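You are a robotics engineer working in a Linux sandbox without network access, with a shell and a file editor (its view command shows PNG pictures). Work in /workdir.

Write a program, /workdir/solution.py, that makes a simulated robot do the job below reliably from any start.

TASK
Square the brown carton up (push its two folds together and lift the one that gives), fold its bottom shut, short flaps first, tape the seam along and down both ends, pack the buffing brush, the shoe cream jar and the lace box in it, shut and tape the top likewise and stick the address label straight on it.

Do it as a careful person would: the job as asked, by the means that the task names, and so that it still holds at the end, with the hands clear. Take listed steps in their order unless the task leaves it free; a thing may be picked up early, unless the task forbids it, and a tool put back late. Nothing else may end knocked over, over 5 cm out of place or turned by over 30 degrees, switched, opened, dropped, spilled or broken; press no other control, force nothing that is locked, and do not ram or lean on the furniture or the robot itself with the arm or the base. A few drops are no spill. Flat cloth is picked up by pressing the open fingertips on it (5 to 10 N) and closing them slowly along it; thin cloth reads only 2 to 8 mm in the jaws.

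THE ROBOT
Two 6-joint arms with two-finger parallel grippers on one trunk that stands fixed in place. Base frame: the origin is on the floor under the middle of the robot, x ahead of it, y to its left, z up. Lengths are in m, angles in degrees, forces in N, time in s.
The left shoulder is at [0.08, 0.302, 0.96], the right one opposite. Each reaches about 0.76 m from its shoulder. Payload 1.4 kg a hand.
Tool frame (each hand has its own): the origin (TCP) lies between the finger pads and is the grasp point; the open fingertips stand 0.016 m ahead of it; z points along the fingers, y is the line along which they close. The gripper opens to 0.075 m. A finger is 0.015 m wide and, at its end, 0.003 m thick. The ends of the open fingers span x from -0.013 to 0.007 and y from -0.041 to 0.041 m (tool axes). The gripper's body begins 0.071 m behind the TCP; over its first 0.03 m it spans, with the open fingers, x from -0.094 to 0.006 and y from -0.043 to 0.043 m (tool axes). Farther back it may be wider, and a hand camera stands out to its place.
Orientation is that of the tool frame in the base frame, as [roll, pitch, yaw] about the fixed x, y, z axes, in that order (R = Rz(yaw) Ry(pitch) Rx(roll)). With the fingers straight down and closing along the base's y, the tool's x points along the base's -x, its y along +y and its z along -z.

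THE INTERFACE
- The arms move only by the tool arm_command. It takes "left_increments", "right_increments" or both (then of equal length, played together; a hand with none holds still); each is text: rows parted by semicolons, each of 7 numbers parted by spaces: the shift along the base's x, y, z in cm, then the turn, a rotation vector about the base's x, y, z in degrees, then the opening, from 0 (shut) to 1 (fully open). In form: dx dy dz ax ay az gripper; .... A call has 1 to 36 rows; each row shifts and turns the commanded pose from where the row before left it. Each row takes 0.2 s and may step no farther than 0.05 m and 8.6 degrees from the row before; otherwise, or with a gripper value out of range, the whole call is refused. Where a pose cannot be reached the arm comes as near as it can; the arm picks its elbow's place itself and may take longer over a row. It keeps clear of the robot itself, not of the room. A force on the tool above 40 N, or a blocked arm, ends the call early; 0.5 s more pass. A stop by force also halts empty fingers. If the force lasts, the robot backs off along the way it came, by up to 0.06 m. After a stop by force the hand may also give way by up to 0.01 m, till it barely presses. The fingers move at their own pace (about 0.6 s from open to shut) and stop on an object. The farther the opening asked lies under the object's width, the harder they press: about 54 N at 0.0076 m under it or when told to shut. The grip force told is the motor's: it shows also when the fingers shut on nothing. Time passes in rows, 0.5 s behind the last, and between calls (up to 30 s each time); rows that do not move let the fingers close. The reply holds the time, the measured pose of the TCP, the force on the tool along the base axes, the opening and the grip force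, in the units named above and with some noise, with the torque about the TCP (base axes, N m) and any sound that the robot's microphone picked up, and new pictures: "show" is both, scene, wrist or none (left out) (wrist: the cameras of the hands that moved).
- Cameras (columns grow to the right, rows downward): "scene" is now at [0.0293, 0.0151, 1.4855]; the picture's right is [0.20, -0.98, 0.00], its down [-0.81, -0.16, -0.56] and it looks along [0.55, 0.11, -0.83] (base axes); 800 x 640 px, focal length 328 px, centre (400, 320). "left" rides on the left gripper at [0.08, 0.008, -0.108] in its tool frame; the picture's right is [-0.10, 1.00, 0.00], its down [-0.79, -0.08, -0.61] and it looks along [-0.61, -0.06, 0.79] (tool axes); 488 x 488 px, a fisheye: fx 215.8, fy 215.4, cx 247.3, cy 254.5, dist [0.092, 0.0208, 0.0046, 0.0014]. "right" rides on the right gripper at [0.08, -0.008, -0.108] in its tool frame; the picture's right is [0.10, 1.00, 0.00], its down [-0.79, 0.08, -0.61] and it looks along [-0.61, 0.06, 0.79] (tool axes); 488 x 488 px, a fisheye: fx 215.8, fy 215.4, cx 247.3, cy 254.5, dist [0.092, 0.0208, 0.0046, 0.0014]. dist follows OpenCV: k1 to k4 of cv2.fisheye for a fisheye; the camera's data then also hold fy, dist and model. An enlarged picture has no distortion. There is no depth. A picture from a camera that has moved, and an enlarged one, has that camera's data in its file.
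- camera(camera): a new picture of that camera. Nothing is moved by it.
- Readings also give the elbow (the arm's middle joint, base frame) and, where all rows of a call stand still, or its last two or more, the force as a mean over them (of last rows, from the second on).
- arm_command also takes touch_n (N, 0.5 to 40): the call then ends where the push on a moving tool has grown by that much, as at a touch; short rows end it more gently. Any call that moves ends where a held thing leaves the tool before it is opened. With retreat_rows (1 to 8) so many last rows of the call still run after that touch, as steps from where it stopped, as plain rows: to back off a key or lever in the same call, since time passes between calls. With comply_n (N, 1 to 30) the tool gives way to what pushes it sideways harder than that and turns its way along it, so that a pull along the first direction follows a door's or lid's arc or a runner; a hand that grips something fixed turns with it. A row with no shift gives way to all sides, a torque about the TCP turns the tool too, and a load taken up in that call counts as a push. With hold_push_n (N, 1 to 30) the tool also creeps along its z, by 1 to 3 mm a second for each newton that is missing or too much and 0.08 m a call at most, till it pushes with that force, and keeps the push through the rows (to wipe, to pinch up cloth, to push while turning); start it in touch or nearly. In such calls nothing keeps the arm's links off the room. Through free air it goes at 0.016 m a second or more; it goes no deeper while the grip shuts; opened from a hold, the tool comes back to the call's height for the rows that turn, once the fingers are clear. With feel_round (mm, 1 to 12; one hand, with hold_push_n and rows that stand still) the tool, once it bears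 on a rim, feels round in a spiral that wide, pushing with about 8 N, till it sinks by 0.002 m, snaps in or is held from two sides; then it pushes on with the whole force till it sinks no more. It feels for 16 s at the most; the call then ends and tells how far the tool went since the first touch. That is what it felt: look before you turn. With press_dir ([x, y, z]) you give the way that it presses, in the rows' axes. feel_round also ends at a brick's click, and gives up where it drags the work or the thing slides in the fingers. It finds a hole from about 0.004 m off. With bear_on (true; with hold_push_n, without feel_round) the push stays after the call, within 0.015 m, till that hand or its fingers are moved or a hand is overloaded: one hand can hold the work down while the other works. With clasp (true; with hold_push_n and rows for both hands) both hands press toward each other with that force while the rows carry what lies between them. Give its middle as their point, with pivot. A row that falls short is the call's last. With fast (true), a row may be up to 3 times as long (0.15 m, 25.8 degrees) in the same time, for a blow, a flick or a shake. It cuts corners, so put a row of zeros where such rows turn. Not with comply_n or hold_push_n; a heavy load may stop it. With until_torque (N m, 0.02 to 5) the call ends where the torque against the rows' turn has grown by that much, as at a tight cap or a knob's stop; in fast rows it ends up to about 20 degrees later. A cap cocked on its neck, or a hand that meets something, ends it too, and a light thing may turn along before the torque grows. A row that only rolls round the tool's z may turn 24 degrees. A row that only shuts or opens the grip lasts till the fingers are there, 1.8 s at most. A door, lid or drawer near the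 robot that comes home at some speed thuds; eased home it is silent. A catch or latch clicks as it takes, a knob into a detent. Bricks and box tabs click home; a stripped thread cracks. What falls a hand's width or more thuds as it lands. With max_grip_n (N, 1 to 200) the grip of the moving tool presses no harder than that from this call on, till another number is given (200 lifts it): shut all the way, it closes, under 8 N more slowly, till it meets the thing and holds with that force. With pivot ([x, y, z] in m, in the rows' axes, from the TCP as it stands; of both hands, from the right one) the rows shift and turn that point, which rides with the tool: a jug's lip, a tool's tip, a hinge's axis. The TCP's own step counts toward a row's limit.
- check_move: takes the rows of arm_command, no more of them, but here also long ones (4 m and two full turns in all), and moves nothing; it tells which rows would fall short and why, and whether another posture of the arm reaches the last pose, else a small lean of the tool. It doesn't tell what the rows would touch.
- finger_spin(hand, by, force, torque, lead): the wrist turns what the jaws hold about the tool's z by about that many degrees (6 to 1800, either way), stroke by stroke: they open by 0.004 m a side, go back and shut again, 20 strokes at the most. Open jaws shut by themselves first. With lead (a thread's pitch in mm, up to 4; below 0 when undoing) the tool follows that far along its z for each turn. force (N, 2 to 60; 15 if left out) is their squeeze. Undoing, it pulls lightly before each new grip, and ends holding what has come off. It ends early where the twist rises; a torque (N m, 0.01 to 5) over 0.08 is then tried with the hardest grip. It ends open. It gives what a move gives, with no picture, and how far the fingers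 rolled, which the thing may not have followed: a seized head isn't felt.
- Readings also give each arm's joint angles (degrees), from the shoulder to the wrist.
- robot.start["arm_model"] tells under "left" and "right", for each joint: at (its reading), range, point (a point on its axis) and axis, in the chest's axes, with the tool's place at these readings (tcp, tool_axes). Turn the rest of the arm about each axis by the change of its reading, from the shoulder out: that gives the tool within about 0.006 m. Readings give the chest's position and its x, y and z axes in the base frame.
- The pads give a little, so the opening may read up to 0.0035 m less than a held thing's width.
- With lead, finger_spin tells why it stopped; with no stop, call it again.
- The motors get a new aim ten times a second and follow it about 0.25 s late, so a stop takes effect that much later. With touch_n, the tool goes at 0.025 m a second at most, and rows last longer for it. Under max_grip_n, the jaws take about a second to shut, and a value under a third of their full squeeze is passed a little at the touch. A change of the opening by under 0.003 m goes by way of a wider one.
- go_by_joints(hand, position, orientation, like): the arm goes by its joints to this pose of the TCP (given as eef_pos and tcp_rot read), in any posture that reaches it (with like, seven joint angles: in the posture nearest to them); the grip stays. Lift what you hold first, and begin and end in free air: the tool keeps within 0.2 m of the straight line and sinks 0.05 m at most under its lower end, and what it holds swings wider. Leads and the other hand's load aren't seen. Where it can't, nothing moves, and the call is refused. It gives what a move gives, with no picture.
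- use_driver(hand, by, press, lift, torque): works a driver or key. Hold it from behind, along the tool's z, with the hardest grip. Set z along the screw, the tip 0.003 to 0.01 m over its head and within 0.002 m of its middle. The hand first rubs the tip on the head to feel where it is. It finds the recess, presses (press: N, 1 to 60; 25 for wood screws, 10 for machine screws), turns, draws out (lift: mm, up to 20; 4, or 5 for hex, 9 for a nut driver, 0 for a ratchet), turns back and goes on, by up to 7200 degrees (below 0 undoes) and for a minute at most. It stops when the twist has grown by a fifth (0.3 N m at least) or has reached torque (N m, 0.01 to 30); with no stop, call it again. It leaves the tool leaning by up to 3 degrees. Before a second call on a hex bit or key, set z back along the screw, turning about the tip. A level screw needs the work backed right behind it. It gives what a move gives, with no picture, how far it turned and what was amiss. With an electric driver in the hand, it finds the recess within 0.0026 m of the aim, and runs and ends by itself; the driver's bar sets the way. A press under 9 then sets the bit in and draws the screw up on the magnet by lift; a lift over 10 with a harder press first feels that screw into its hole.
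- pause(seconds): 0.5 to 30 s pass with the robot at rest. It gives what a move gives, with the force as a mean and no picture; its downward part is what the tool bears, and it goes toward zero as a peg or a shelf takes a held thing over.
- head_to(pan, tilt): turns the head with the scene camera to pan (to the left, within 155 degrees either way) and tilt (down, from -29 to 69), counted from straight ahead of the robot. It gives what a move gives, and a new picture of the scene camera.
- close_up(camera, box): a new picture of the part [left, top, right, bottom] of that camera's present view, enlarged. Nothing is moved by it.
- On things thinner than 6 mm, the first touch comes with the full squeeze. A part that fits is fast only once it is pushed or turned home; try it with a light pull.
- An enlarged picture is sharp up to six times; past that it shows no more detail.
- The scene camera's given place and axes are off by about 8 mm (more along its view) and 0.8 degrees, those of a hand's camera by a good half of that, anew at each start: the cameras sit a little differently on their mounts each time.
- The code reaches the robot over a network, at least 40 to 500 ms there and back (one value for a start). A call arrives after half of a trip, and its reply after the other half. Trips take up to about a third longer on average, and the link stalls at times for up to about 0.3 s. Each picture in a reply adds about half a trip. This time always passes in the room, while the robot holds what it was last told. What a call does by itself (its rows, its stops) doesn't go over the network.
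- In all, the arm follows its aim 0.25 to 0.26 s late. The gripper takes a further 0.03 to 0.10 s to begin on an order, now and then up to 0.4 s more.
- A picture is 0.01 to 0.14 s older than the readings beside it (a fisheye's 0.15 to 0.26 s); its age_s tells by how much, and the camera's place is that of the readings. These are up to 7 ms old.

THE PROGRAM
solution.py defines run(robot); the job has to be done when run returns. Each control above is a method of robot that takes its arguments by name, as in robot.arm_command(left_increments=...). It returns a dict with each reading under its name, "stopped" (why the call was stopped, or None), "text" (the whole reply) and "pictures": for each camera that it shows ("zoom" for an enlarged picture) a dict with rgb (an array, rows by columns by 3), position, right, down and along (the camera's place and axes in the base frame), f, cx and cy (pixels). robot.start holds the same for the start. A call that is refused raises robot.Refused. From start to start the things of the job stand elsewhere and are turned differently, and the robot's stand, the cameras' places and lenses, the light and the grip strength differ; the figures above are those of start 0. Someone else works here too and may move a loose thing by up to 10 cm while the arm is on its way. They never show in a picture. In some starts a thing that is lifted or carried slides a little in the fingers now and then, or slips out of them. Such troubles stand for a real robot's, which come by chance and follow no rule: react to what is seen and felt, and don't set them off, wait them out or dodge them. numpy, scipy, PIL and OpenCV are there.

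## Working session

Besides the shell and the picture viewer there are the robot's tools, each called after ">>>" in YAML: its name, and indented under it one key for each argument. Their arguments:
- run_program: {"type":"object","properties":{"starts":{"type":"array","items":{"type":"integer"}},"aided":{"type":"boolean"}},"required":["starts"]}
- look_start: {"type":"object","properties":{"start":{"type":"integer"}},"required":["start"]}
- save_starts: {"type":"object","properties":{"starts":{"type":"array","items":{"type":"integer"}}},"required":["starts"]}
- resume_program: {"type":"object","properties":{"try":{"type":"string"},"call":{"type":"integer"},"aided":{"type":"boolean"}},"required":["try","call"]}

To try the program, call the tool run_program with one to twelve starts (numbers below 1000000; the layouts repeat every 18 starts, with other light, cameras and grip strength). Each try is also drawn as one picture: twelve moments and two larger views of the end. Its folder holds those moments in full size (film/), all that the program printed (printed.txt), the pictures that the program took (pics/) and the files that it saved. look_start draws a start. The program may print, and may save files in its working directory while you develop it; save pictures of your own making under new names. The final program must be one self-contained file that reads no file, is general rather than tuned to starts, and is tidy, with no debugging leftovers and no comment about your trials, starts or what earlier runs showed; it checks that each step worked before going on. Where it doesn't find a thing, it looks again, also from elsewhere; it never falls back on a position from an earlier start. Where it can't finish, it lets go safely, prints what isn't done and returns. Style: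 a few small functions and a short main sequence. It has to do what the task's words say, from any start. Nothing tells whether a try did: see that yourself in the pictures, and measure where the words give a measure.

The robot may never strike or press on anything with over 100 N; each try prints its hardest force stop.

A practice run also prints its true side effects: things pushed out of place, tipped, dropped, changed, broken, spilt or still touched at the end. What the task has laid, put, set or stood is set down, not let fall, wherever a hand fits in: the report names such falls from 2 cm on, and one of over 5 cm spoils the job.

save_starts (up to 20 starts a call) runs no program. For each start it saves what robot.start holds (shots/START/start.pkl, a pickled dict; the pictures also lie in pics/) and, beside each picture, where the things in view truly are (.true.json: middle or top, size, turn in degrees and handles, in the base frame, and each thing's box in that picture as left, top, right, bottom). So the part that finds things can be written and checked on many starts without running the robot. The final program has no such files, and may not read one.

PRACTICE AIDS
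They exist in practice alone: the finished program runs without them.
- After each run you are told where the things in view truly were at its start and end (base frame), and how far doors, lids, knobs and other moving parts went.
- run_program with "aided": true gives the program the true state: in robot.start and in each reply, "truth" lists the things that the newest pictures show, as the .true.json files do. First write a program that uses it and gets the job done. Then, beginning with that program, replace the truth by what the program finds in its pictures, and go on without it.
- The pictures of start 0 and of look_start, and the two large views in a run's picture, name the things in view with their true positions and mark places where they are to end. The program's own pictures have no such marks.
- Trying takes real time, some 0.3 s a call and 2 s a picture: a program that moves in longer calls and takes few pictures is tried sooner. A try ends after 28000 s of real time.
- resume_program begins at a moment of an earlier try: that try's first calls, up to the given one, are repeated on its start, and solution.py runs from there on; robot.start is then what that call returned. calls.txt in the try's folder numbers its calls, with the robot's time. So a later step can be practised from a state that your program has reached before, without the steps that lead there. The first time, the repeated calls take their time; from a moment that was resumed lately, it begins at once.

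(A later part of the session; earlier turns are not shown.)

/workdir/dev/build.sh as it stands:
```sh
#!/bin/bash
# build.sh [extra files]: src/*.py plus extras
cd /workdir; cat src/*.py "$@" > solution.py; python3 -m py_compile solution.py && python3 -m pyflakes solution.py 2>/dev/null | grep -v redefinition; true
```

```bash
cd /workdir && cat src/00_geometry.py src/10_arms.py
```

```text
"""Squares up, tapes, packs and labels a shipping carton with two arms.

Lengths are in m, angles in degrees and forces in N, all in the base frame unless said otherwise.
"""
from collections import namedtuple
from contextlib import contextmanager, suppress
from dataclasses import dataclass
from itertools import product

import cv2
import numpy as np
from scipy.optimize import least_squares
from scipy.spatial.transform import Rotation

X, Y, Z = np.eye(3)
TABLE = 0.74
SIDE = {'left': 1, 'right': -1}
OTHER = {'left': 'right', 'right': 'left'}


class Failed(Exception):
    """A step did not have the effect that it should have."""


def require(condition, complaint):
    if not condition:
        raise Failed(complaint)


# ---------------------------------------------------------------- geometry

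def vec(*values):
    return np.array(values, float)


def norm(v):
    return np.linalg.norm(v, axis=-1)


def unit(v):
    return v / norm(v)


def sin(degrees):
    return np.sin(np.radians(degrees))


def cos(degrees):
    return np.cos(np.radians(degrees))


def bearing(v):
    return np.degrees(np.arctan2(v[1], v[0]))


def wrap(degrees, period=360):
    return (degrees + period / 2) % period - period / 2


def mix(a, b, t):
    return a + (b - a) * t


def skew(v):
    return np.array([[0, -v[2], v[1]], [v[2], 0, -v[0]], [-v[1], v[0], 0]])


def rot(axis, degrees):
    """The rotation about a unit axis."""
    K = skew(axis)
    return np.eye(3) + sin(degrees) * K + (1 - cos(degrees)) * K @ K


def from_rotvec(degrees):
    return Rotation.from_rotvec(degrees, degrees=True).as_matrix()


def turn_between(start, end):
    return Rotation.from_matrix(end @ start.T).as_rotvec(degrees=True)


def frame(z, x):
    """The axes with this z and with x as near the given one as can be."""
    z = unit(z)
    x = unit(x - z * (x @ z))
    return np.column_stack([x, skew(z) @ x, z])


def aim(azimuth, dip, roll=0):
    """Tool axes that point to the azimuth and dip below level, the camera underneath at roll 0."""
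    return rot(Z, azimuth) @ rot(Y, dip) @ rot(X, roll) @ frame(X, -Z)


DOWN = aim(0, 90)


# ---------------------------------------------------------------- the arms

LIMITS = np.array([[-148, 173], [-88, 118], [2, 175], [-88, 88], [2, 178], [-118, 118]], float)
STIFFNESS = vec(80, 80, 80, 10, 10, 10)             # of the motors, N m / rad
FLEX = vec(0, 0.05, 0.05, 0.6, 1.3, 1.3)            # give that the motors don't see, degrees / N m
MOST_GIVE = 0.108, 0.46                             # of a pushing arm: m at the tool, rad at a joint
FRICTION = vec(0.25, 0.55, 0.6, 0.45, 0.4, 0.33)    # how far a moving joint trails its aim
TCP, TIP = np.zeros(3), vec(-0.003, 0, 0.016)       # points in the tool frame
CAMERA, CHEST_CORNER = vec(0.08, 0, -0.108), vec(0.19, 0, 0.865)
OPENING = 0.075
READY = vec(-7, 3, 104, 73, 90, 0)                  # joint angles: over the table's near edge
ASIDE = vec(-78, 10, 96, 74, 90, 0)                 # joint angles: out of the head camera's view


def chain(hand, q):
    """Points on the six joints, their axes, and the tool's place and axes at the angles q."""
    s = SIDE[hand]
    out = vec(cos(q[0]), -s * sin(q[0]), 0)
    side = vec(-out[1], out[0], 0)

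    def leaning(degrees):
        return sin(degrees) * out + cos(degrees) * Z

    shoulder = vec(0.06, 0.3 * s, 0.96) + 0.02 * out
    elbow = shoulder + 0.264 * leaning(q[1])
    wrist = elbow + 0.245 * leaning(q[1] + q[2]) + 0.06 * leaning(q[1] + q[2] - 90)
    ahead, under = leaning(sum(q[1:4])), leaning(sum(q[1:4]) + 90)
    knuckle = wrist + 0.074 * ahead
    z = sin(q[4]) * ahead - s * cos(q[4]) * side
    R = frame(z, rot(z, -s * q[5]) @ under)
    points = np.array([shoulder - 0.02 * out, shoulder, elbow, wrist, knuckle, knuckle])
    axes = np.array([-s * Z, side, side, side, -s * under, -s * z])
    return points, axes, knuckle + R @ vec(0.044, 0, 0.1663), R


def tool_pose(hand, q):
    return chain(hand, q)[2:]


def jacobian(hand, q, at):
    """How far the tool's point `at` moves for each radian of each joint."""
    points, axes, p, R = chain(hand, q)
    return np.cross(axes, p + R @ at - points).T


def joints_for(hand, p, R):
    """The joint angles for a tool pose, or None if it is too far."""
    s = SIDE[hand]
    w = p - R @ vec(0.044, 0, 0.1663) - vec(0.06, 0.3 * s, 0.96)
    out = unit(vec(w[0], w[1], 0))
    z = R[:, 2]
    dip = bearing((z @ out, -z[2]))
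    swing = np.degrees(np.arcsin(np.clip(z @ vec(-out[1], out[0], 0), -1, 1)))
    r, h = w @ out - 0.02 - 0.074 * cos(dip), w[2] + 0.074 * sin(dip)
    upper, lower = 0.264, np.hypot(0.245, 0.06)
    c = (r * r + h * h - upper ** 2 - lower ** 2) / (2 * upper * lower)
    if abs(c) > 1:
        return None
    bend = np.degrees(np.arccos(c))
    shoulder = bearing((h, r)) - bearing((upper + lower * c, lower * sin(bend)))
    elbow = bend + bearing((0.245, 0.06))
    under = -sin(dip) * out - cos(dip) * Z
    roll = bearing((under @ R[:, 0], -under @ R[:, 1]))
    return vec(-s * bearing(w), shoulder, elbow, dip - shoulder - elbow + 90, 90 + s * swing,
               -s * roll)


def margin(hand, p, R):
    """The least room at a tool pose: for the joints in degrees, for the camera in 2 mm."""
    q = joints_for(hand, p, R)
    if q is None:
        return -99
    camera = p + R @ CAMERA
    x, _, z = camera - CHEST_CORNER
    gap = min(max(x, z), norm(camera - (0.08, 0.3 * SIDE[hand], 0.96)) - 0.095)
    return min(*(q - LIMITS[:, 0]), *(LIMITS[:, 1] - q), q[2] - 22, 500 * gap)


def hand_balls(hand, p, R, grip):
    """Rows of x, y, z and radius that together fill a hand and its forearm."""
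    half = grip * OPENING / 2
    balls = [(x, s * (half + y), z, r) for s in (1, -1) for x, y, z, r in (
        (-0.003, 0.002, 0.01, 0.006), (-0.03, 0.008, -0.025, 0.012),
        (-0.075, 0.016, -0.058, 0.014), (-0.006, 0.016, -0.058, 0.014))]
    balls += [(x, y, -0.086, 0.017) for x in (-0.08, -0.044, -0.008) for y in (-0.028, 0.028)]
    balls += [(-0.044, 0, -0.125, 0.035), (-0.044, 0, -0.166, 0.045), (*CAMERA, 0.02)]
    balls = np.array(balls)
    balls[:, :3] = p + balls[:, :3] @ R.T
    (_, _, elbow, wrist, knuckle, _), axes = chain(hand, joints_for(hand, p, R))[:2]
    motor = knuckle + 0.08 * SIDE[hand] * axes[4]
    return np.vstack([balls, (*motor, 0.045), (*wrist, 0.045), (*mix(wrist, elbow, 0.3), 0.04)])


def distance(points, place, blocks):
    """How far each point is from blocks that stand at a place; below zero inside of them."""
    own = place.own(points)
    beyond = np.array([np.maximum(b.min(0) - own, own - b.max(0)) for b in blocks])
    return (norm(np.maximum(beyond, 0)) + np.minimum(beyond.max(-1), 0)).min(0)


def clearance(balls, places):
    """The least gap between balls and the things that stand at these places."""
    return min(((distance(balls[:, :3], place, thing.bulk) - balls[:, 3]).min()
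                for thing, place in places.items()), default=1)


def to(p=None, R=None, grip=None, push=None, at=None, finger=None):
    """A waypoint: the tool's point `at` (on one finger, if named) goes to p and pushes so hard.

    Whatever is left out stays as it was.
    """
    given = dict(p=p, R=R, grip=grip, push=push, at=at, finger=finger)
    return {key: value for key, value in given.items() if value is not None}


class Arm:
    """One soft arm: where it truly is, and what to tell it so that it gets and pushes somewhere."""

    def __init__(self, hand, reply):
        self.hand = hand
        self.error = np.zeros(9)            # of the readings: six joint angles and a shift
        self.bend = np.zeros(6)
        self.at, self.finger, self.load = TCP, 0, None
        self.grip = 0 if reply[hand + '_grip_force'] > 5 else reply[hand + '_finger_gap'] / OPENING
        self.read(reply)
        self.reset()

    def read(self, reply):
        turned = Rotation.from_euler('xyz', reply[self.hand + '_tcp_rot'], degrees=True)
        self.reading = np.array(reply[self.hand + '_eef_pos']), turned.as_matrix()
        q = joints_for(self.hand, *self.reading)
        self.read_q = np.delete(reply[self.hand + '_joint angles'], 2) if q is None else q
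        self.true_q = self.read_q + self.error[:6] + self.bend
        self.true_p, self.true_R = self.pose(self.true_q)
        self.gap = reply[self.hand + '_finger_gap']

    def pose(self, q):
        p, R = tool_pose(self.hand, q)
        return p + self.error[6:], R

    def rest(self):
        """Takes the place where the arm is as its aim."""
        self.p, self.R, self.q = self.now(), self.true_R, self.true_q
        self.push, self.bias, self.way = np.zeros(3), np.zeros(6), np.zeros(6)

    def reset(self):
        """Takes the place where the arm is as its last command, too."""
        self.told = self.reading
        self.rest()

    def point(self):
        return self.at + Y * self.finger * self.grip * OPENING / 2

    def now(self):
        return self.true_p + self.true_R @ self.point()

    def lag(self):
        return self.p - self.now()

    def use(self, at=None, finger=None):
        """Makes another point of the tool the one that is steered."""
        old = self.point()
        if at is not None:
            self.at, self.finger = at, 0
        if finger is not None:
            self.finger = finger
        self.p = self.p + self.R @ (self.point() - old)

    def solve(self, p, R):
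        q = joints_for(self.hand, p - R @ self.point() - self.error[6:], R)
        require(q is not None, f'the {self.hand} arm cannot reach so far')
        return q

    def stiffness(self):
        J = jacobian(self.hand, self.q, self.point())
        return np.linalg.inv(J @ (J / STIFFNESS).T)

    def command(self):
        """The pose and opening to ask for, allowing for friction, load and the push."""
        q = self.solve(self.p, self.R)
        self.way = np.where(abs(q - self.q) > 0.03, np.sign(q - self.q), self.way)
        self.q = q
        torque = jacobian(self.hand, q, self.point()).T @ self.push
        give = torque / STIFFNESS
        torque /= max(1, *vec(norm(jacobian(self.hand, q, TCP) @ give), abs(give).max()) / MOST_GIVE)
        if self.load is not None:
            weight, centre = self.load
            torque += jacobian(self.hand, q, centre)[2] * weight
        self.bend = -FLEX * torque
        asked = (q - self.error[:6] - self.bend + self.bias + self.way * FRICTION
                 + np.degrees(torque / STIFFNESS))
        asked = np.clip(asked, LIMITS[:, 0] + 0.3, LIMITS[:, 1] - 0.3)
        return (*tool_pose(self.hand, asked), min(self.grip, 1))

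    def correct(self):
        """Shifts the command by what the joints have fallen short."""
        short = self.q - self.true_q
        reverses = (abs(short) > 0.12) & (short * self.way < 0)
        self.bias = self.bias + 0.8 * short + 0.6 * reverses * self.way * FRICTION
        self.way = np.where(reverses, -self.way, self.way)
        return self.command()


class Bot:
    """Both arms and the cameras."""

    def __init__(self, robot, places):
        self.robot, self.places = robot, places
        self.reply = robot.pause(seconds=0.5)
        self.arms = {hand: Arm(hand, self.reply) for hand in SIDE}
        self.left, self.right = self.arms.values()
        self.mounts = {camera: np.zeros(6) for camera in ('scene', *SIDE)}
        self.overview = None

    def go(self, left=None, right=None, speed=0.2, spin=50, **options):
        """Takes one or both hands through a waypoint or a list of them, in step."""
        paths = {hand: [path] if isinstance(path, dict) else path
                 for hand, path in zip(SIDE, (left, right)) if path is not None}
        rows = {hand: [] for hand in paths}
        for i in range(max(map(len, paths.values()))):
            legs = {hand: self.leg(hand, path[i] if i < len(path) else {})
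                    for hand, path in paths.items()}
            count = max(max(norm(new.p - old.p) / (0.2 * speed),
                            norm(turn_between(old.R, new.R)) / (0.2 * spin),
                            norm(new.push - old.push) / 3,
                            6 * abs((new.grip - old.grip) * self.arms[hand].finger))
                        for hand, (old, new) in legs.items())
            for t, hand in product(np.linspace(0, 1, int(count) + 2)[1:], legs):
                arm, (old, new) = self.arms[hand], legs[hand]
                arm.R = from_rotvec(turn_between(old.R, new.R) * t) @ old.R
                arm.p, arm.grip = mix(old.p, new.p, t), mix(old.grip, new.grip, t)
                arm.push = mix(old.push, new.push, t)
                rows[hand].append(arm.command())
        self.send(rows, **options)

    def leg(self, hand, waypoint):
        arm = self.arms[hand]
        arm.use(waypoint.get('at'), waypoint.get('finger'))
        old = Aim(arm.p, arm.R, arm.grip, arm.push)
        return old, old._replace(**{key: waypoint[key] for key in Aim._fields if key in waypoint})

    def move(self, hand, *path, **options):
        self.go(**{hand: list(path)}, **options)

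    def together(self, pose, *steps, **options):
        """Takes both hands through the waypoints that pose(hand, *step) gives."""
        self.go(*([pose(hand, *step) for step in steps] for hand in SIDE), **options)

    def travel(self, left=None, right=None):
        """Takes free hands to a waypoint, or to joint angles, by turning each joint evenly."""
        legs = {}
        for arm, goal in zip(self.arms.values(), (left, right)):
            if isinstance(goal, dict):
                arm.use(goal.get('at'), goal.get('finger'))
                arm.grip = goal.get('grip', arm.grip)
                goal = arm.solve(goal['p'], goal['R'])
            if goal is not None:
                legs[arm] = arm.q, goal
        count = int(max(abs(end - start).max() for start, end in legs.values()) / 11) + 2
        rows = {arm.hand: [] for arm in legs}
        for arm, (start, end) in legs.items():
            for p, arm.R in self.hopping(arm, np.linspace(start, end, count)):
                arm.p, arm.push = p + arm.R @ arm.point(), FREE
                rows[arm.hand].append(arm.command())
        self.send(rows)

    def hopping(self, arm, postures):
        """The tool's poses after the first, raised where the arm would come too near a thing."""
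        poses = [arm.pose(q) for q in postures]
        balls = [hand_balls(arm.hand, *tool_pose(arm.hand, q), arm.grip) for q in postures]
        gaps = [clearance(some, self.places) for some in balls]
        enough = min(0.02, gaps[0], gaps[-1])
        rises = vec(*(next((up for up in np.arange(0, 0.07, 0.01) if gap >= enough
                            or clearance(some + (0, 0, up, 0), self.places) >= enough), 0)
                      for some, gap in zip(balls, gaps)))
        steps = np.arange(len(poses))
        rises = (rises - 0.015 * abs(steps - steps[:, None])).max(1)
        return [(p + Z * rise, R) for (p, R), rise in zip(poses, rises)][1:] + poses[-1:]

    def settle(self, *hands, tries=1, within=0.0012):
        """Brings hands nearer to their aims, unless they are so far off that they must be held up."""
        for _ in range(tries):
            rows = {hand: [self.arms[hand].correct()] for hand in hands or SIDE
                    if within < norm(self.arms[hand].lag()) < 0.018}
            if rows:
                self.send(rows)

    def send(self, rows, **options):
        lines = {hand: [] for hand in rows}
        for commands in zip(*rows.values()):
            steps = [np.r_[100 * (p - self.arms[hand].told[0]),
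                           turn_between(self.arms[hand].told[1], R)]
                     for hand, (p, R, _) in zip(rows, commands)]
            parts = 1 + int(max(max(norm(step[:3]) / 4.9, norm(step[3:]) / 8.5) for step in steps))
            for hand, step, (p, R, grip) in zip(rows, steps, commands):
                lines[hand] += [' '.join(f'{x:.4f}' for x in (*step / parts, grip))] * parts
                self.arms[hand].told = p, R
        for i in range(0, len(lines[hand]), 36):
            texts = {hand + '_increments': ';'.join(lines[hand][i:i + 36]) for hand in lines}
            self.take(self.robot.arm_command(**texts, **options))

    def take(self, reply):
        self.reply = reply
        for arm in self.arms.values():
            arm.read(reply)
        if reply['stopped'] or 'out of reach' in reply['text']:
            for arm in self.arms.values():
                arm.reset()
            raise Failed(reply['stopped'] or 'a pose was out of reach')

    def pause(self, seconds):
        self.take(self.robot.pause(seconds=seconds))

    def heard(self, sound):
        lines = self.reply['text'].split('\n')
        return any(line.startswith('heard') and sound in line for line in lines)

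    def view(self, picture, camera):
        if camera == 'scene':
            return View(picture).mounted(self.mounts[camera])
        arm = self.arms[camera]
        view = View(picture).carried(arm.reading, (arm.true_p, arm.true_R))
        return view.mounted(self.mounts[camera])

    def look(self, point, radius):
        """An enlarged picture of a place, from the head."""
        width, height = self.overview.size
        half = np.clip(self.overview.f * radius / norm(point - self.overview.position), 54, 300)
        half = vec(half * width / height, half)
        middle = np.clip(self.overview.project(point), half, vec(width, height) - half)
        box = [int(x) for x in (*(middle - half), *(middle + half))]
        return self.view(self.robot.close_up(camera='scene', box=box)['pictures']['zoom'], 'scene')

    def look_from(self, hand):
        return self.view(self.robot.camera(camera=hand)['pictures'][hand], hand)


Aim = namedtuple('Aim', 'p R grip push')
FREE = np.zeros(3)
```

```bash
cd /workdir && cat dev/hook.py dev/off.py dev/res.sh dev/sum.sh; ls runs | tail -30
```

```text
# ---- practice only
import pickle,time,traceback,base64,zlib,copy
np.set_printoptions(precision=4,suppress=True,linewidth=200)
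TRUTH={}; FRESH={}; NOW=dict(t=0,calls=0); _log=open('log.txt','w'); T0=time.time(); RESUME=None; STOP=None
def log(*a): print('[%d t%.0f]'%(NOW['calls'],NOW['t']),*a,file=_log,flush=True)
class Spy:
    def __init__(s,robot): s._r=robot; s.start=robot.start; s.Refused=robot.Refused; s.note(robot.start)
    def note(s,r):
        if r.get('truth'):
            FRESH.clear()
            for t in r['truth']: FRESH[t['name'].replace('brown carton ','')]=t
            TRUTH.update(FRESH)
    def __getattr__(s,name):
        def call(**kw):
            r=getattr(s._r,name)(**kw); NOW['calls']+=1; NOW['t']=r.get('t',NOW['t']); s.note(r)
            extra=[l for l in r['text'].split('\n') if not l.startswith(('t:','left_','right_','chest','head pan','left joints','right joints','stops so far','heard: rip'))]
            if extra and name in('arm_command','pause'): log('  >>',str(extra)[:260])
            return r
        return call
def mm(v): return ' '.join('%.0f'%(x*1e3) for x in v)
def pl(p): return 'None' if p is None else '(%.0f %.0f %.0f)'%(p[0]*1e3,p[1]*1e3,p[2])
def rep(bot,tag=''): log(tag,' | '.join('%s %s lag %s'%(h[0],mm(a.now()),mm(a.lag())) for h,a in bot.arms.items()))
def true_of(thing):
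    t=FRESH.get({'tape gun':'red tape gun'}.get(thing.name,thing.name))
    return '' if not t else 'true %s z%.0f tilt %s'%(pl((*t['centre'][:2],t['yaw'])),t['centre'][2]*1e3,t['tilt'])
def true_carton():
    c=FRESH.get('brown carton'); s=''
    if c:
        yaw=wrap(c['yaw']+90,180); p=vec(*c['centre']); up=c['tilt'] in range(80,100)
        if up: p=p+rot(Z,yaw)@X*0.0765*(1 if p[2]>0.83 else -1)
        s='true %s z%.0f tilt %s '%(pl((*p[:2],yaw)),p[2]*1e3,c['tilt'])
    return s+' '.join('%s:%.0f'%(''.join(w[0] for w in k.replace('back','K').replace(' flap','').split()),t['now']) for k,t in sorted(FRESH.items()) if 'now' in t and (abs(t['now'])>2 or k=='back wall'))
def after(owner,name,f):
    old=owner[name] if isinstance(owner,dict) else getattr(owner,name)
    def new(*a,**k):
        r=old(*a,**k); f(r,*a,**k); return r
    owner.__setitem__(name,new) if isinstance(owner,dict) else setattr(owner,name,new)
G=globals()
def _located(r,s,thing,around=None):
    log('  locate',thing.name,'wrist' if s.view.fisheye else '',pl(r),r and '%.2f %.2f'%tuple(s.share(c,[r.placed(p) for p in thing.parts]) for c in(thing.colour,'table')),true_of(thing))
after(Sight,'locate',_located)
after(Job,'see_carton',lambda r,j,*a,**k: log('  carton',pl(j.carton),r[1].round(),'%.2f %.3f'%tuple(r[0].share(c,j.carton_parts((*j.carton[:3],*r[1]))) for c in('carton','table')),'spill %.2f'%r[0].spill('carton',j.carton_parts((*j.carton[:3],*r[1]))),true_carton()))
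after(Taper,'roll',lambda r,t,q,n,press=0,**k: log('    roll %.0f %.0f e%.0f N%.1f at'%(q[0]*1e3,q[1]*1e3,q[2],press),mm(t.job.carton.own(t.arm.now())),'steer',(t.steer@t.job.carton.axes).round(1),'rips',t.rips,'RIP'*t.bot.heard('rip')))
def _gun(r,t,*a,**k):
    lid=t.job.carton
    g=None if a else FRESH.get('red tape gun'); s=''
    if g:
        c=TRUTH['brown carton']; yaw=wrap(c['yaw']+90,180); p=vec(*c['centre']); p=p+rot(Z,yaw)@X*0.0765*(1 if p[2]>0.83 else -1); tl=Place(p[0],p[1],yaw,lid.z)
        Gm=t.arm.true_R@t.hold.T; hd=vec(*g['handles'][0])-g['centre']; w=np.cross(unit(Gm@vec(-0.097,-0.018,0)),unit(hd)); s='true '+mm(tl.own(g['centre']+from_rotvec(np.degrees(w))@Gm@(ROLLER-Z*0.029)))+' tilt %s'%(np.degrees(w)@Gm).round(1)
    log('  gun' if not a else '  touched',mm(TAPING.R@t.arm.at+TAPING.p-ROLLER),'pitch %.1f'%turn_between(t.hold,TAPING.R)[1],'now',mm(lid.own(t.arm.now())),s)
after(Taper,'see_gun',_gun); after(Taper,'touch',_gun)
after(G,'pick',lambda r,j,thing,*a: log('  picked',thing.name,'gap',j.bot.arms[r.hand].gap))
after(G,'put',lambda r,j,h,p: log('  put',pl(p)))
after(G,'take_label',lambda r,j: log('  label dip',r,j.bot.left.gap))
import sys
def _caller():
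    f=sys._getframe(2)
    while f.f_code.co_name in('go','move','together','travel','settle','new','send','_sent'): f=f.f_back
    return '%s:%d'%(f.f_code.co_name,f.f_lineno)
def _off(a):
    d=norm(a.told[0]-a.reading[0]); return ' off %.0f/%.0f'%(d*1e3,norm(turn_between(a.told[1],a.reading[1]))) if d>0.07 else ''
def peek(b,tag):
    if TRUTH: b.robot.camera(camera='scene'); log('  peek',tag,true_carton(),' '.join(true_of(t) for t in (BRUSH,JAR,LACES,LABEL) if tag=='pack'))
def _together(r,b,pose,*steps,**k):
    if len(steps)==10: peek(b,'turned')
after(Bot,'together',_together)
after(G,'crack',lambda r,b,a: peek(b,'crack'))
after(G,'pack',lambda r,j,t: peek(j.bot,'pack'))
def _sent(r,b,rows,**k): log('      .',_caller(),' | '.join('%s %s lag %s g%.0f%s'%(h[0],mm(b.arms[h].now()),mm(b.arms[h].lag()),b.arms[h].gap*1e3,_off(b.arms[h])) for h in rows))
after(Bot,'send',_sent)
_cmd=Arm.command
def _command(a):
    r=_cmd(a); q=joints_for(a.hand,*r[:2]); over=q is not None and min(*(q-LIMITS[:,0]),*(LIMITS[:,1]-q))<0.31
    if over and not getattr(a,'over',0): log('  !! limit',a.hand,q.round(),mm(a.p))
    a.over=over; return r
Arm.command=_command
def dump(job,i):
    b=job.bot; keep=b.robot,b.reply,b.overview; b.robot=None; b.reply={k:v for k,v in b.reply.items() if k!='pictures'}
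    ov=b.overview and ({**b.overview.picture,'rgb':None},b.overview.size)
    st=dict(i=i,calls=NOW['calls'],job={k:v for k,v in vars(job).items() if k not in('bot','places','held','homes')},places={t.name:p for t,p in job.places.items()},homes={t.name:p for t,p in job.homes.items()},arms={h:vars(a) for h,a in b.arms.items()},mounts=b.mounts,ov=ov,reply=b.reply)
    def plain(x): return ('P',*x) if isinstance(x,Place) else {k:plain(v) for k,v in x.items()} if isinstance(x,dict) else x
    pickle.dump(plain(st),open('state%02d.pkl'%i,'wb')); b.robot,b.reply,b.overview=keep
def restore(robot,blob):
    def rich(x): return Place(*x[1:]) if isinstance(x,tuple) and len(x)==5 and isinstance(x[0],str) else {k:rich(v) for k,v in x.items()} if isinstance(x,dict) else x
    st=min((rich(pickle.loads(zlib.decompress(base64.b64decode(b)))) for b in blob),key=lambda st:abs(st['reply']['t']-robot.start['t'])+norm(vec(*st['reply']['left_eef_pos'])-robot.start['left_eef_pos'])*100); NOW['calls']=st['calls']; job=Job(robot); b=job.bot; vars(job).update(st['job'])
    job.places.update({t:st['places'][t.name] for t in(FLAT,GUN,JAR,BRUSH,LACES,LABEL) if t.name in st['places']})
    job.homes={t:st['homes'][t.name] for t in(GUN,JAR,BRUSH,LACES) if t.name in st.get('homes',{})}
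    for h,a in b.arms.items(): vars(a).update(st['arms'][h])
    b.mounts=st['mounts']; b.overview=View({**st['ov'][0],'rgb':np.zeros((*st['ov'][1][::-1],3),np.uint8)}); return job,st['i']
_Finit=Failed.__init__
def _failed(e,*a):
    _Finit(e,*a); log('FAILED',str(a)[:150],[(f.name,f.lineno) for f in traceback.extract_stack()[-7:-1] if f.name not in('require','new','take','send')])
Failed.__init__=_failed
_letgo=let_go
def let_go(job):
    rep(job.bot); job.bot.robot.camera(camera='scene'); log(true_carton()); _letgo(job)
def run(robot):
    robot=Spy(robot); job,first=restore(robot,RESUME) if RESUME else (Job(robot),0)
    for i,(name,*step) in list(enumerate(STEPS))[first:STOP]:
        if i: dump(job,i)
        log('==',i,name,'real %.0f'%(time.time()-T0))
        try: ok=carry_out(job,*step)
        except Exception: log('CRASH',traceback.format_exc()[-700:]); ok=False
        if not ok: print('GAVE UP',i,name); log('GAVE UP'); return
    if job.carton: job.sight(job.carton.at(),0.2)
    log('DONE',true_carton(),true_of(LABEL),'real %.0f'%(time.time()-T0)); print('DONE')
import os,glob,pickle,json,sys,time; os.chdir('/workdir')
for f in sorted(glob.glob('src/*.py')): exec(compile(open(f).read(),f,'exec'))
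np.set_printoptions(precision=4,suppress=True,linewidth=200)
def save(im,f='v/a.png'): cv2.imwrite(f,np.ascontiguousarray(im[...,::-1]))
def sheet(ims,cols,w=None,f='v/a.png'):
    if w: ims=[cv2.resize(i,(w,int(i.shape[0]*w/i.shape[1])),interpolation=cv2.INTER_AREA) for i in ims]
    h=max(i.shape[0] for i in ims); w=max(i.shape[1] for i in ims); ims=[np.pad(i,((0,h-i.shape[0]),(0,w-i.shape[1]),(0,0))) for i in ims]; ims+=[ims[0]*0]*(-len(ims)%cols)
    save(np.vstack([np.hstack(ims[i:i+cols]) for i in range(0,len(ims),cols)]),f)
def survey_of(d):
    S=pickle.load(open(d+'/survey.pkl','rb')); return [View(*v) for v in S['views']],S['truth']
def true_flat(T):
    w=T['back wall']; a=-vec(*w['axis'][:2],0); l=np.cross(Z,a); return vec(*w['pivot'][:2],TABLE)+l*0.185,bearing(a)
RUNS=sorted(glob.glob('runs/070_*'),key=lambda s:int(s.split('start')[1]))
LAY=pickle.load(open('dev/layouts.pkl','rb'))
def layout(d): return LAY[int(d.split('start')[1])%18]
def start_truth(d):
    T=dict(survey_of(d)[1]); T.update({k:t for k,t in layout(d).items() if isinstance(t,dict)})
    n=int(d.split('start')[1])%18
    T.setdefault('red tape gun',dict(centre=[0.548,-0.384,0.769],yaw=12) if n==6 else dict(centre=[0.439,-0.327,0.769],yaw=10)); return T
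def pic(f):
    j=json.load(open(f[:-4]+'.json')); j=j.get('camera',j) if isinstance(j.get('camera'),dict) else j
    j['rgb']=cv2.imread(f)[...,::-1].copy(); return j
def fake_job(n):
    L=LAY[n]; job=Job.__new__(Job); job.held={}; job.homes={}; job.carton=None; job.turns=0; job.fold_height=0.01; job.folds=[0]*4
    def P(k,turn=0,period=180):
        t=L[k]; return Place(*t['centre'][:2],wrap(t['yaw']+turn,period))
    job.places={JAR:P('shoe cream jar',0,10),BRUSH:P('buffing brush'),LACES:P('lace box'),FLAT:Place(*L['flat'][0],L['flat'][1])}
    job.places[GUN]=P('red tape gun',0,360) if 'red tape gun' in L else Place(0.548,-0.384,12)
    if 'label feeder' in L: f=P('label feeder',90); job.places[LABEL]=Place(*f.at(-0.026)[:2],f.yaw)
    else:
        d=[d for d in RUNS if int(d.split('start')[1])==n]; t=d and survey_of(d[0])[1].get('address label'); job.places[LABEL]=Place(*t['centre'][:2],wrap(t['yaw']+90,180)) if t else Place(0.63,0.27,0)
    job.front,_,job.right_edge,job.left_edge=L['table']
    if n==12: job.front,job.right_edge,job.left_edge=0.19,-0.6,0.6
    if job.left_edge<0.5: job.left_edge=0.55
    plan(job); return job
def num(f): return int(f.split('/')[-1].split('_')[0])
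def pics(run,kind): return sorted(glob.glob('runs/%s/pics/*_%s.png'%(run,kind)),key=num)
def state(run): return pickle.load(open(sorted(glob.glob('runs/%s/state*.pkl'%run))[-1],'rb'))
def scene_sight(run,f):
    st=state(run); return Sight(View(pic(f)).mounted(st['mounts']['scene']),st['job']['blue'])
def draw(S,parts,col=(0,255,0),im=None):
    im=S.view.rgb.copy() if im is None else im
    for p in parts: cv2.polylines(im,[cv2.convexHull(np.int32(S.view.project(p)))],True,col,1)
    return im
def job_at(run,i):
    def rich(x): return Place(*x[1:]) if isinstance(x,tuple) and len(x)==5 and isinstance(x[0],str) else {k:rich(v) for k,v in x.items()} if isinstance(x,dict) else x
    st=rich(pickle.load(open('runs/%s/state%02d.pkl'%(run,i),'rb'))); job=Job.__new__(Job); vars(job).update(st['job']); job.held={}
    job.places={t:st['places'][t.name] for t in(FLAT,GUN,JAR,BRUSH,LACES,LABEL) if t.name in st['places']}; job.homes={}; job.st=st; return job
Thing.__repr__=lambda t:t.name
#!/bin/bash
# res.sh "RUN:STEP RUN:STEP" [STOP] [extra]: build a solution that resumes before that step; prints the calls
cd /workdir; python3 - "$@" <<'P'
import sys,pickle,zlib,base64
B=[]
for a in sys.argv[1].split():
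    r,i=a.split(':'); b=open('runs/%s/state%02d.pkl'%(r,int(i)),'rb').read(); print(r,'call',pickle.loads(b)['calls']); B.append(base64.b64encode(zlib.compress(b)))
open('/tmp/res.py','w').write('RESUME=%r\nSTOP=%s\n'%(B,sys.argv[2] if len(sys.argv)>2 else None))
P
dev/build.sh dev/hook.py /tmp/res.py $3
#!/bin/bash
# sum.sh RUNPREFIX: failures and last step of each start
cd /workdir; for d in runs/$1_*; do echo "--- $d: $(grep '==' $d/log.txt | tail -1)"; awk '/==/{s=$4} /FAILED|CRASH|DONE|GAVE/{print "s" s, $0}' $d/log.txt | cut -c1-${2:-230} | head -${3:-8}; done
074_start7
075_start0
075_start1
075_start10
075_start13
075_start14
075_start3
075_start6
075_start7
076_start0
076_start1
076_start10
076_start12
076_start13
076_start14
076_start5
076_start7
077_start10
078_start10
079_start10
080_start0
080_start1
080_start10
080_start12
080_start13
080_start14
080_start5
080_start6
080_start7
080_start9
```

```bash
cd /workdir && for r in 0 6 1 7; do echo "=== $r"; awk '/== 16/{p=1} /== 19/{p=0} p' runs/080_start$r/log.txt | grep -v "travel\|hover" | cut -c1-220 | head -48; done
```

```text
=== 0
[395 t669] == 16 pack the buffing brush real 954
[398 t673]       . look_down:972 l 430 360 817 lag 0 0 4 g67
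[400 t674]   locate buffing brush wrist (428 361 2) 1.00 0.00 true (434 358 -178) z757 tilt 0
[401 t676]       . take:1000 l 427 360 759 lag 1 1 2 g67
[402 t677]       . take:1001 l 427 361 758 lag 1 0 3 g67
[403 t680]       . take:1003 l 430 361 759 lag -2 0 2 g42
[405 t682]       . take:1009 l 427 362 851 lag 1 -0 5 g42
[405 t682]   picked buffing brush gap 0.0416
[406 t682]   carton (399 -46 -8) [0. 0. 3. 1.] 0.96 0.011 spill 0.00 true (403 -41 -8) z792 tilt 90 Kb:90 Kw:92 lb:90 lw:88 rb:90 rw:88
[407 t687]       . pack:1162 l 361 241 967 lag -1 -1 3 g42
[408 t689]       . pack:1163 l 388 -43 962 lag 1 -1 3 g42
[409 t690]       . pack:1164 l 389 -44 964 lag -0 -1 1 g42
[410 t693]       . pack:1166 l 443 -51 792 lag -2 -1 1 g42
[411 t694]       . pack:1167 l 439 -49 785 lag 2 -2 8 g42
[412 t695]       . pack:1168 l 442 -52 771 lag -0 0 -2 g42
[413 t696]       . release:1040 l 441 -52 770 lag 0 0 0 g49
[414 t697]       . release:1041 l 441 -52 770 lag 0 0 0 g49
[415 t703]       . pack:1172 l 361 241 965 lag -1 -1 5 g50
[416 t707]       . pack:1173 l 295 331 972 lag -1 -1 3 g50
[416 t707] == 17 pack the shoe cream jar real 1000
[419 t714]       . look_down:972 r 383 -359 820 lag 2 -1 4 g75
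[421 t715]   locate shoe cream jar wrist (383 -364 -3) 0.87 0.00 true (389 -363 21) z761 tilt 0
[422 t717]       . take:1000 r 382 -363 760 lag 1 -0 4 g75
[423 t718]       . take:1001 r 380 -363 761 lag 2 -1 3 g75
[424 t720]       . take:1003 r 381 -363 761 lag 2 -1 3 g50
[426 t723]       . take:1009 r 381 -364 854 lag 2 1 5 g50
[426 t723]   picked shoe cream jar gap 0.0499
[427 t723]   carton (403 -47 -8) [0. 0. 4. 0.] 0.94 0.012 spill -0.00 true (407 -41 -8) z792 tilt 90 Kb:90 Kw:92 fb:90 lw:88 rb:90 rw:88
[428 t725]       . pack:1162 r 360 -241 967 lag 0 1 3 g50
[429 t727]       . pack:1163 r 392 -47 959 lag 0 1 6 g50
[430 t728]       . pack:1164 r 393 -45 962 lag -0 -1 3 g50
[431 t731]       . pack:1166 r 397 -24 797 lag 1 -0 -6 g50
[432 t732]       . pack:1167 r 398 -26 797 lag -0 1 -5 g50
[433 t734]       . pack:1168 r 398 -25 795 lag -0 1 -27 g50
[433 t734] FAILED ('the shoe cream jar does not get down to the floor',) [('_run_code', 88), ('<module>', 74), ('run', 1968), ('carry_out', 1854), ('pack', 1169)]
[433 t734]  l 296 331 973 lag -2 -2 2 | r 398 -25 795 lag -0 1 -27
[434 t734] true (407 -41 -8) z792 tilt 90 Kb:90 Kw:92 fb:90 lb:90 lw:88 rb:90 rw:88
[435 t734]       . back_off:1815 r 398 -25 798 lag 0 -1 -3 g50
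[436 t736]       . back_off:1816 r 394 -34 853 lag 2 1 2 g50
[437 t737]       . back_off:1815 l 297 331 973 lag -0 -0 0 g50
[438 t738]       . back_off:1816 l 299 330 998 lag -2 0 2 g50
[439 t741]       . set_back:1824 r 381 -363 860 lag 2 -1 -1 g50
[440 t742]   >> ['the right forearm leant on something, up to 25 N', 'stopped in row 3 (right hand): the arm was blocked; the commanded pose is now the measured one']
[440 t742] FAILED ('stopped in row 3 (right hand): the arm was blocked; the commanded pose is now the measured one',) [('put', 1047), ('move', 339), ('go', 330)]
[441 t747]       . retire:1829 r 311 -329 984 lag -10 2 -10 g50
[442 t748]       . retire:1829 l 293 330 975 lag 1 -0 0 g50
[443 t753]   >> ['heard: thud']
[445 t754]       . look_down:972 r 392 -362 828 lag -9 -1 -4 g75
=== 6
[432 t705] == 16 pack the buffing brush real 978
[435 t710]       . look_down:972 l 429 389 817 lag 1 1 4 g68
[437 t712]   locate buffing brush wrist (428 387 -85) 0.99 0.00 true (434 382 96) z757 tilt 0
[438 t713]       . take:1000 l 427 384 759 lag 2 3 2 g68
[439 t714]       . take:1001 l 426 387 759 lag 2 0 2 g68
[440 t716]       . take:1003 l 427 387 759 lag 2 -0 2 g41
[442 t719]       . take:1009 l 427 387 852 lag 1 -0 4 g41
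[442 t719]   picked buffing brush gap 0.0413
[443 t719]   carton (400 -48 -5) [ 0. -1.  2. -0.] 0.97 0.010 spill 0.00 true (404 -44 -5) z792 tilt 90 Kw:92 lb:90 lw:88 rb:90 rw:88
[444 t726]       . pack:1162 l 362 238 968 lag -2 2 2 g41
[445 t728]       . pack:1163 l 386 -47 961 lag 3 0 4 g41
[446 t729]       . pack:1164 l 389 -48 964 lag 0 1 1 g41
[447 t732]       . pack:1166 l 445 -53 795 lag -3 1 -2 g41
[448 t733]       . pack:1167 l 443 -52 792 lag -1 0 1 g41
[449 t734]       . pack:1168 l 442 -51 775 lag 0 -0 -5 g41
[450 t736]       . release:1040 l 443 -54 774 lag -0 2 -4 g50
[451 t736]       . release:1041 l 443 -54 774 lag -0 2 -4 g50
[452 t742]       . pack:1172 l 358 239 968 lag 2 1 2 g50
[453 t746]       . pack:1173 l 306 336 974 lag 1 1 4 g50
[453 t746] == 17 pack the shoe cream jar real 1032
[456 t753]       . look_down:972 r 383 -360 819 lag 2 -0 5 g75
[458 t754]   locate shoe cream jar wrist (382 -360 4) 0.92 0.00 true (387 -362 -137) z761 tilt 0
[459 t755]       . take:1000 r 382 -361 761 lag -0 1 3 g75
[460 t756]       . take:1001 r 378 -359 760 lag 3 -1 4 g75
[461 t758]       . take:1003 r 378 -359 760 lag 4 -1 4 g50
[463 t762]       . take:1009 r 383 -359 855 lag -1 -0 4 g51
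[463 t762]   picked shoe cream jar gap 0.0506
[464 t762]   carton (403 -48 -6) [ 0. -2.  1. -0.] 0.96 0.011 spill 0.00 true (407 -44 -6) z792 tilt 90 Kw:92 fb:90 lb:90 lw:88 rb:90 rw:88
[465 t764]       . pack:1162 r 361 -241 968 lag -1 1 2 g50
[466 t765]       . pack:1163 r 390 -48 961 lag 3 1 4 g50
[467 t766]       . pack:1164 r 393 -45 964 lag -1 -2 1 g50
[468 t769]       . pack:1166 r 398 -23 798 lag -2 -2 -7 g50
[469 t770]       . pack:1167 r 399 -25 798 lag -3 -0 -7 g50
[470 t771]       . pack:1168 r 399 -24 797 lag -2 -1 -28 g50
[470 t771] FAILED ('the shoe cream jar does not get down to the floor',) [('_run_code', 88), ('<module>', 74), ('run', 1968), ('carry_out', 1854), ('pack', 1169)]
[470 t771]  l 307 337 974 lag -0 -0 3 | r 399 -24 797 lag -2 -1 -28
[471 t771] true (407 -44 -6) z792 tilt 90 Kw:92 fb:90 lb:90 lw:88 rb:90 rw:88
[472 t772]       . back_off:1815 r 400 -24 799 lag -1 0 -2 g50
[473 t774]       . back_off:1816 r 396 -36 851 lag 2 3 5 g50
[474 t774]       . back_off:1815 l 307 336 975 lag -0 1 -0 g50
[475 t775]       . back_off:1816 l 306 336 999 lag 1 1 1 g50
[476 t778]       . set_back:1824 r 383 -359 855 lag -1 -1 4 g50
[477 t779]       . put:1047 r 387 -360 800 lag -6 1 -16 g50
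[478 t780]       . put:1048 r 387 -361 799 lag -6 1 -15 g50
[479 t781]       . put:1051 r 387 -361 793 lag -5 1 -31 g50
[480 t782]       . release:1040 r 380 -367 792 lag 1 7 -30 g73
[481 t783]       . release:1041 r 380 -367 792 lag 1 7 -30 g73
[482 t785]       . put:1054 r 376 -364 845 lag 6 4 14 g75
=== 1
[439 t709] == 16 pack the buffing brush real 952
[442 t713]       . look_down:972 l 337 404 820 lag 3 1 1 g68
[444 t714]   locate buffing brush wrist (337 404 0) 1.00 0.00 true (346 401 0) z757 tilt 0
[445 t716]       . take:1000 l 337 404 760 lag 0 -0 1 g68
[446 t716]       . take:1001 l 335 403 760 lag 1 1 1 g68
[447 t719]       . take:1003 l 335 403 760 lag 2 1 1 g42
[449 t722]       . take:1009 l 336 403 854 lag 1 1 2 g42
[449 t722]   picked buffing brush gap 0.0416
[450 t722]   carton (368 -45 -6) [ 2. -0.  3. -1.] 0.97 0.012 spill 0.00 true (374 -39 -7) z792 tilt 90 Kb:90 Kw:92 lw:88 rb:90 rw:88
[451 t726]       . pack:1162 l 361 239 968 lag -1 1 2 g42
[452 t728]       . pack:1163 l 357 -47 962 lag 1 3 3 g42
[453 t729]       . pack:1164 l 358 -45 964 lag -0 1 1 g42
[454 t732]       . pack:1166 l 411 -49 793 lag -1 -0 -0 g42
[455 t734]       . pack:1168 l 412 -51 772 lag -2 1 -2 g42
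[456 t735]       . release:1040 l 412 -50 770 lag -1 1 0 g50
[457 t736]       . release:1041 l 412 -50 770 lag -1 1 0 g50
[458 t742]       . pack:1172 l 360 239 968 lag 0 1 2 g50
[459 t746]       . pack:1173 l 293 329 973 lag 2 1 0 g50
[459 t746] == 17 pack the shoe cream jar real 999
[462 t749]       . look_down:972 r 385 -464 816 lag 0 -1 8 g75
[464 t750]   locate shoe cream jar wrist (385 -461 2) 0.97 0.00 true (389 -460 25) z761 tilt 0
[465 t752]       . take:1000 r 386 -461 760 lag -2 -1 4 g75
[466 t752]       . take:1001 r 383 -461 760 lag 1 -0 4 g75
[467 t755]       . take:1003 r 381 -460 759 lag 4 -2 5 g50
[469 t758]       . take:1009 r 387 -461 854 lag -2 -1 5 g50
[469 t758]   picked shoe cream jar gap 0.05
[470 t758]   carton (370 -44 -6) [ 0. -0.  2.  0.] 0.96 0.012 spill 0.00 true (376 -39 -7) z792 tilt 90 Kw:92 lb:90 lw:88 rb:90 rw:88
[471 t762]       . pack:1162 r 362 -240 967 lag -2 -0 3 g50
[472 t764]       . pack:1163 r 357 -42 960 lag 2 -1 5 g50
[473 t765]       . pack:1164 r 361 -41 965 lag -1 -2 0 g50
[474 t768]       . pack:1166 r 364 -20 791 lag 0 -2 1 g50
[475 t769]       . pack:1167 r 365 -20 791 lag -0 -1 1 g50
[476 t770]       . pack:1168 r 363 -22 767 lag 2 0 2 g50
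[477 t771]       . release:1040 r 362 -22 765 lag 2 1 4 g58
[478 t772]       . release:1041 r 362 -22 765 lag 2 1 4 g58
[479 t777]       . pack:1172 r 363 -241 974 lag -3 1 -4 g58
[480 t781]       . pack:1173 r 299 -335 976 lag -4 2 0 g58
[480 t781] == 18 pack the lace box real 1038
[483 t785]       . look_down:972 l 445 452 820 lag 2 2 1 g71
[485 t786]   locate lace box wrist (459 430 -56) 1.00 0.00 true (466 428 -57) z752 tilt 0
[486 t787]       . take:1000 l 445 449 759 lag 1 0 2 g71
[487 t788]       . take:1001 l 445 449 759 lag 1 0 2 g71
[488 t791]       . take:1003 l 444 450 758 lag 2 -1 3 g44
[490 t793]       . take:1009 l 445 448 852 lag 1 1 4 g44
[490 t793]   picked lace box gap 0.0437
[491 t793]   carton (370 -45 -6) [ 2. -0.  3. -1.] 0.96 0.012 spill 0.00 true (376 -39 -7) z792 tilt 90 Kb:90 Kw:92 lw:88 rb:90 rw:88
[492 t796]       . pack:1162 l 363 240 969 lag -3 0 1 g44
[493 t798]       . pack:1163 l 361 -44 963 lag -1 0 2 g44
=== 7
[420 t844] == 16 pack the buffing brush real 1078
[423 t850]       . look_down:972 l 310 480 818 lag 0 0 3 g67
[425 t852]   locate buffing brush wrist (310 477 -10) 0.99 0.00 true (307 477 -11) z757 tilt 0
[426 t854]       . take:1000 l 311 475 758 lag -1 2 3 g67
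[427 t855]       . take:1001 l 310 476 761 lag -1 1 -0 g67
[428 t858]       . take:1003 l 310 477 761 lag -0 0 -0 g42
[430 t862]       . take:1009 l 309 476 852 lag 1 2 4 g42
[430 t862]   picked buffing brush gap 0.0418
[431 t862]   carton (364 -49 -5) [ 1. -0.  2. -1.] 0.97 0.010 spill 0.00 true (363 -41 -5) z792 tilt 90 Kb:90 Kw:92 fb:90 rb:90 rw:88
[432 t866]       . pack:1162 l 360 237 968 lag 0 3 2 g42
[433 t869]       . pack:1163 l 353 -49 961 lag 2 1 4 g42
[434 t870]       . pack:1164 l 355 -49 963 lag -0 0 2 g42
[435 t874]       . pack:1166 l 406 -54 789 lag 1 1 4 g42
[436 t875]       . pack:1167 l 406 -53 787 lag 1 -0 6 g42
[437 t876]       . pack:1168 l 407 -55 775 lag 0 2 -5 g42
[438 t878]       . release:1040 l 408 -56 774 lag -1 3 -5 g50
[439 t879]       . release:1041 l 408 -57 774 lag -1 3 -5 g50
[440 t885]       . pack:1172 l 359 238 965 lag 1 2 5 g50
[441 t890]       . pack:1173 l 304 328 966 lag 0 2 5 g50
[441 t890] == 17 pack the shoe cream jar real 1124
[444 t897]       . look_down:972 r 384 -391 821 lag 1 1 3 g75
[446 t898]   locate shoe cream jar wrist (384 -385 3) 0.96 0.00 true (381 -382 90) z761 tilt 0
[447 t900]       . take:1000 r 384 -385 762 lag 0 0 2 g75
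[448 t902]       . take:1001 r 383 -385 764 lag 1 -0 0 g75
[449 t904]       . take:1003 r 384 -384 764 lag -0 -1 0 g50
[451 t908]       . take:1009 r 383 -384 855 lag 1 -1 4 g50
[451 t908]   picked shoe cream jar gap 0.0502
[452 t908]   carton (365 -50 -6) [ 0.  0.  2. -1.] 0.96 0.010 spill -0.00 true (363 -40 -6) z792 tilt 90 Kw:92 fb:90 lw:88 rb:90 rw:88
[453 t916]       . pack:1162 r 360 -241 968 lag 0 1 2 g50
[454 t918]       . pack:1163 r 357 -51 961 lag -1 2 4 g50
[455 t920]       . pack:1164 r 356 -49 963 lag -1 -0 2 g50
[456 t923]       . pack:1166 r 356 -27 789 lag 3 -0 2 g50
[457 t924]       . pack:1167 r 357 -28 788 lag 2 1 3 g50
[458 t926]       . pack:1168 r 358 -28 770 lag 1 1 -1 g50
[459 t927]       . release:1040 r 357 -29 765 lag 2 1 3 g58
[460 t929]       . release:1041 r 357 -29 765 lag 2 1 3 g58
[461 t934]       . pack:1172 r 361 -240 971 lag -1 0 -1 g58
[462 t938]       . pack:1173 r 291 -334 973 lag -1 1 1 g58
[462 t938] == 18 pack the lace box real 1169
[465 t945]       . look_down:972 l 280 351 819 lag 2 1 2 g71
[467 t946]   locate lace box wrist (275 375 -86) 0.99 0.00 true (273 375 -85) z752 tilt 0
[468 t949]       . take:1000 l 273 351 759 lag 4 1 2 g71
[469 t950]       . take:1001 l 277 353 759 lag -0 -1 2 g71
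[470 t953]       . take:1003 l 280 353 760 lag -3 -1 1 g44
[472 t956]       . take:1009 l 276 352 855 lag 1 -0 1 g44
[472 t956]   picked lace box gap 0.0441
[473 t956]   carton (365 -49 -5) [ 0.  0.  2. -1.] 0.95 0.010 spill 0.00 true (363 -40 -6) z792 tilt 90 Kw:92 lb:90 lw:88 rb:90 rw:88
[474 t965]       . pack:1162 l 360 241 969 lag -0 -1 1 g44
```

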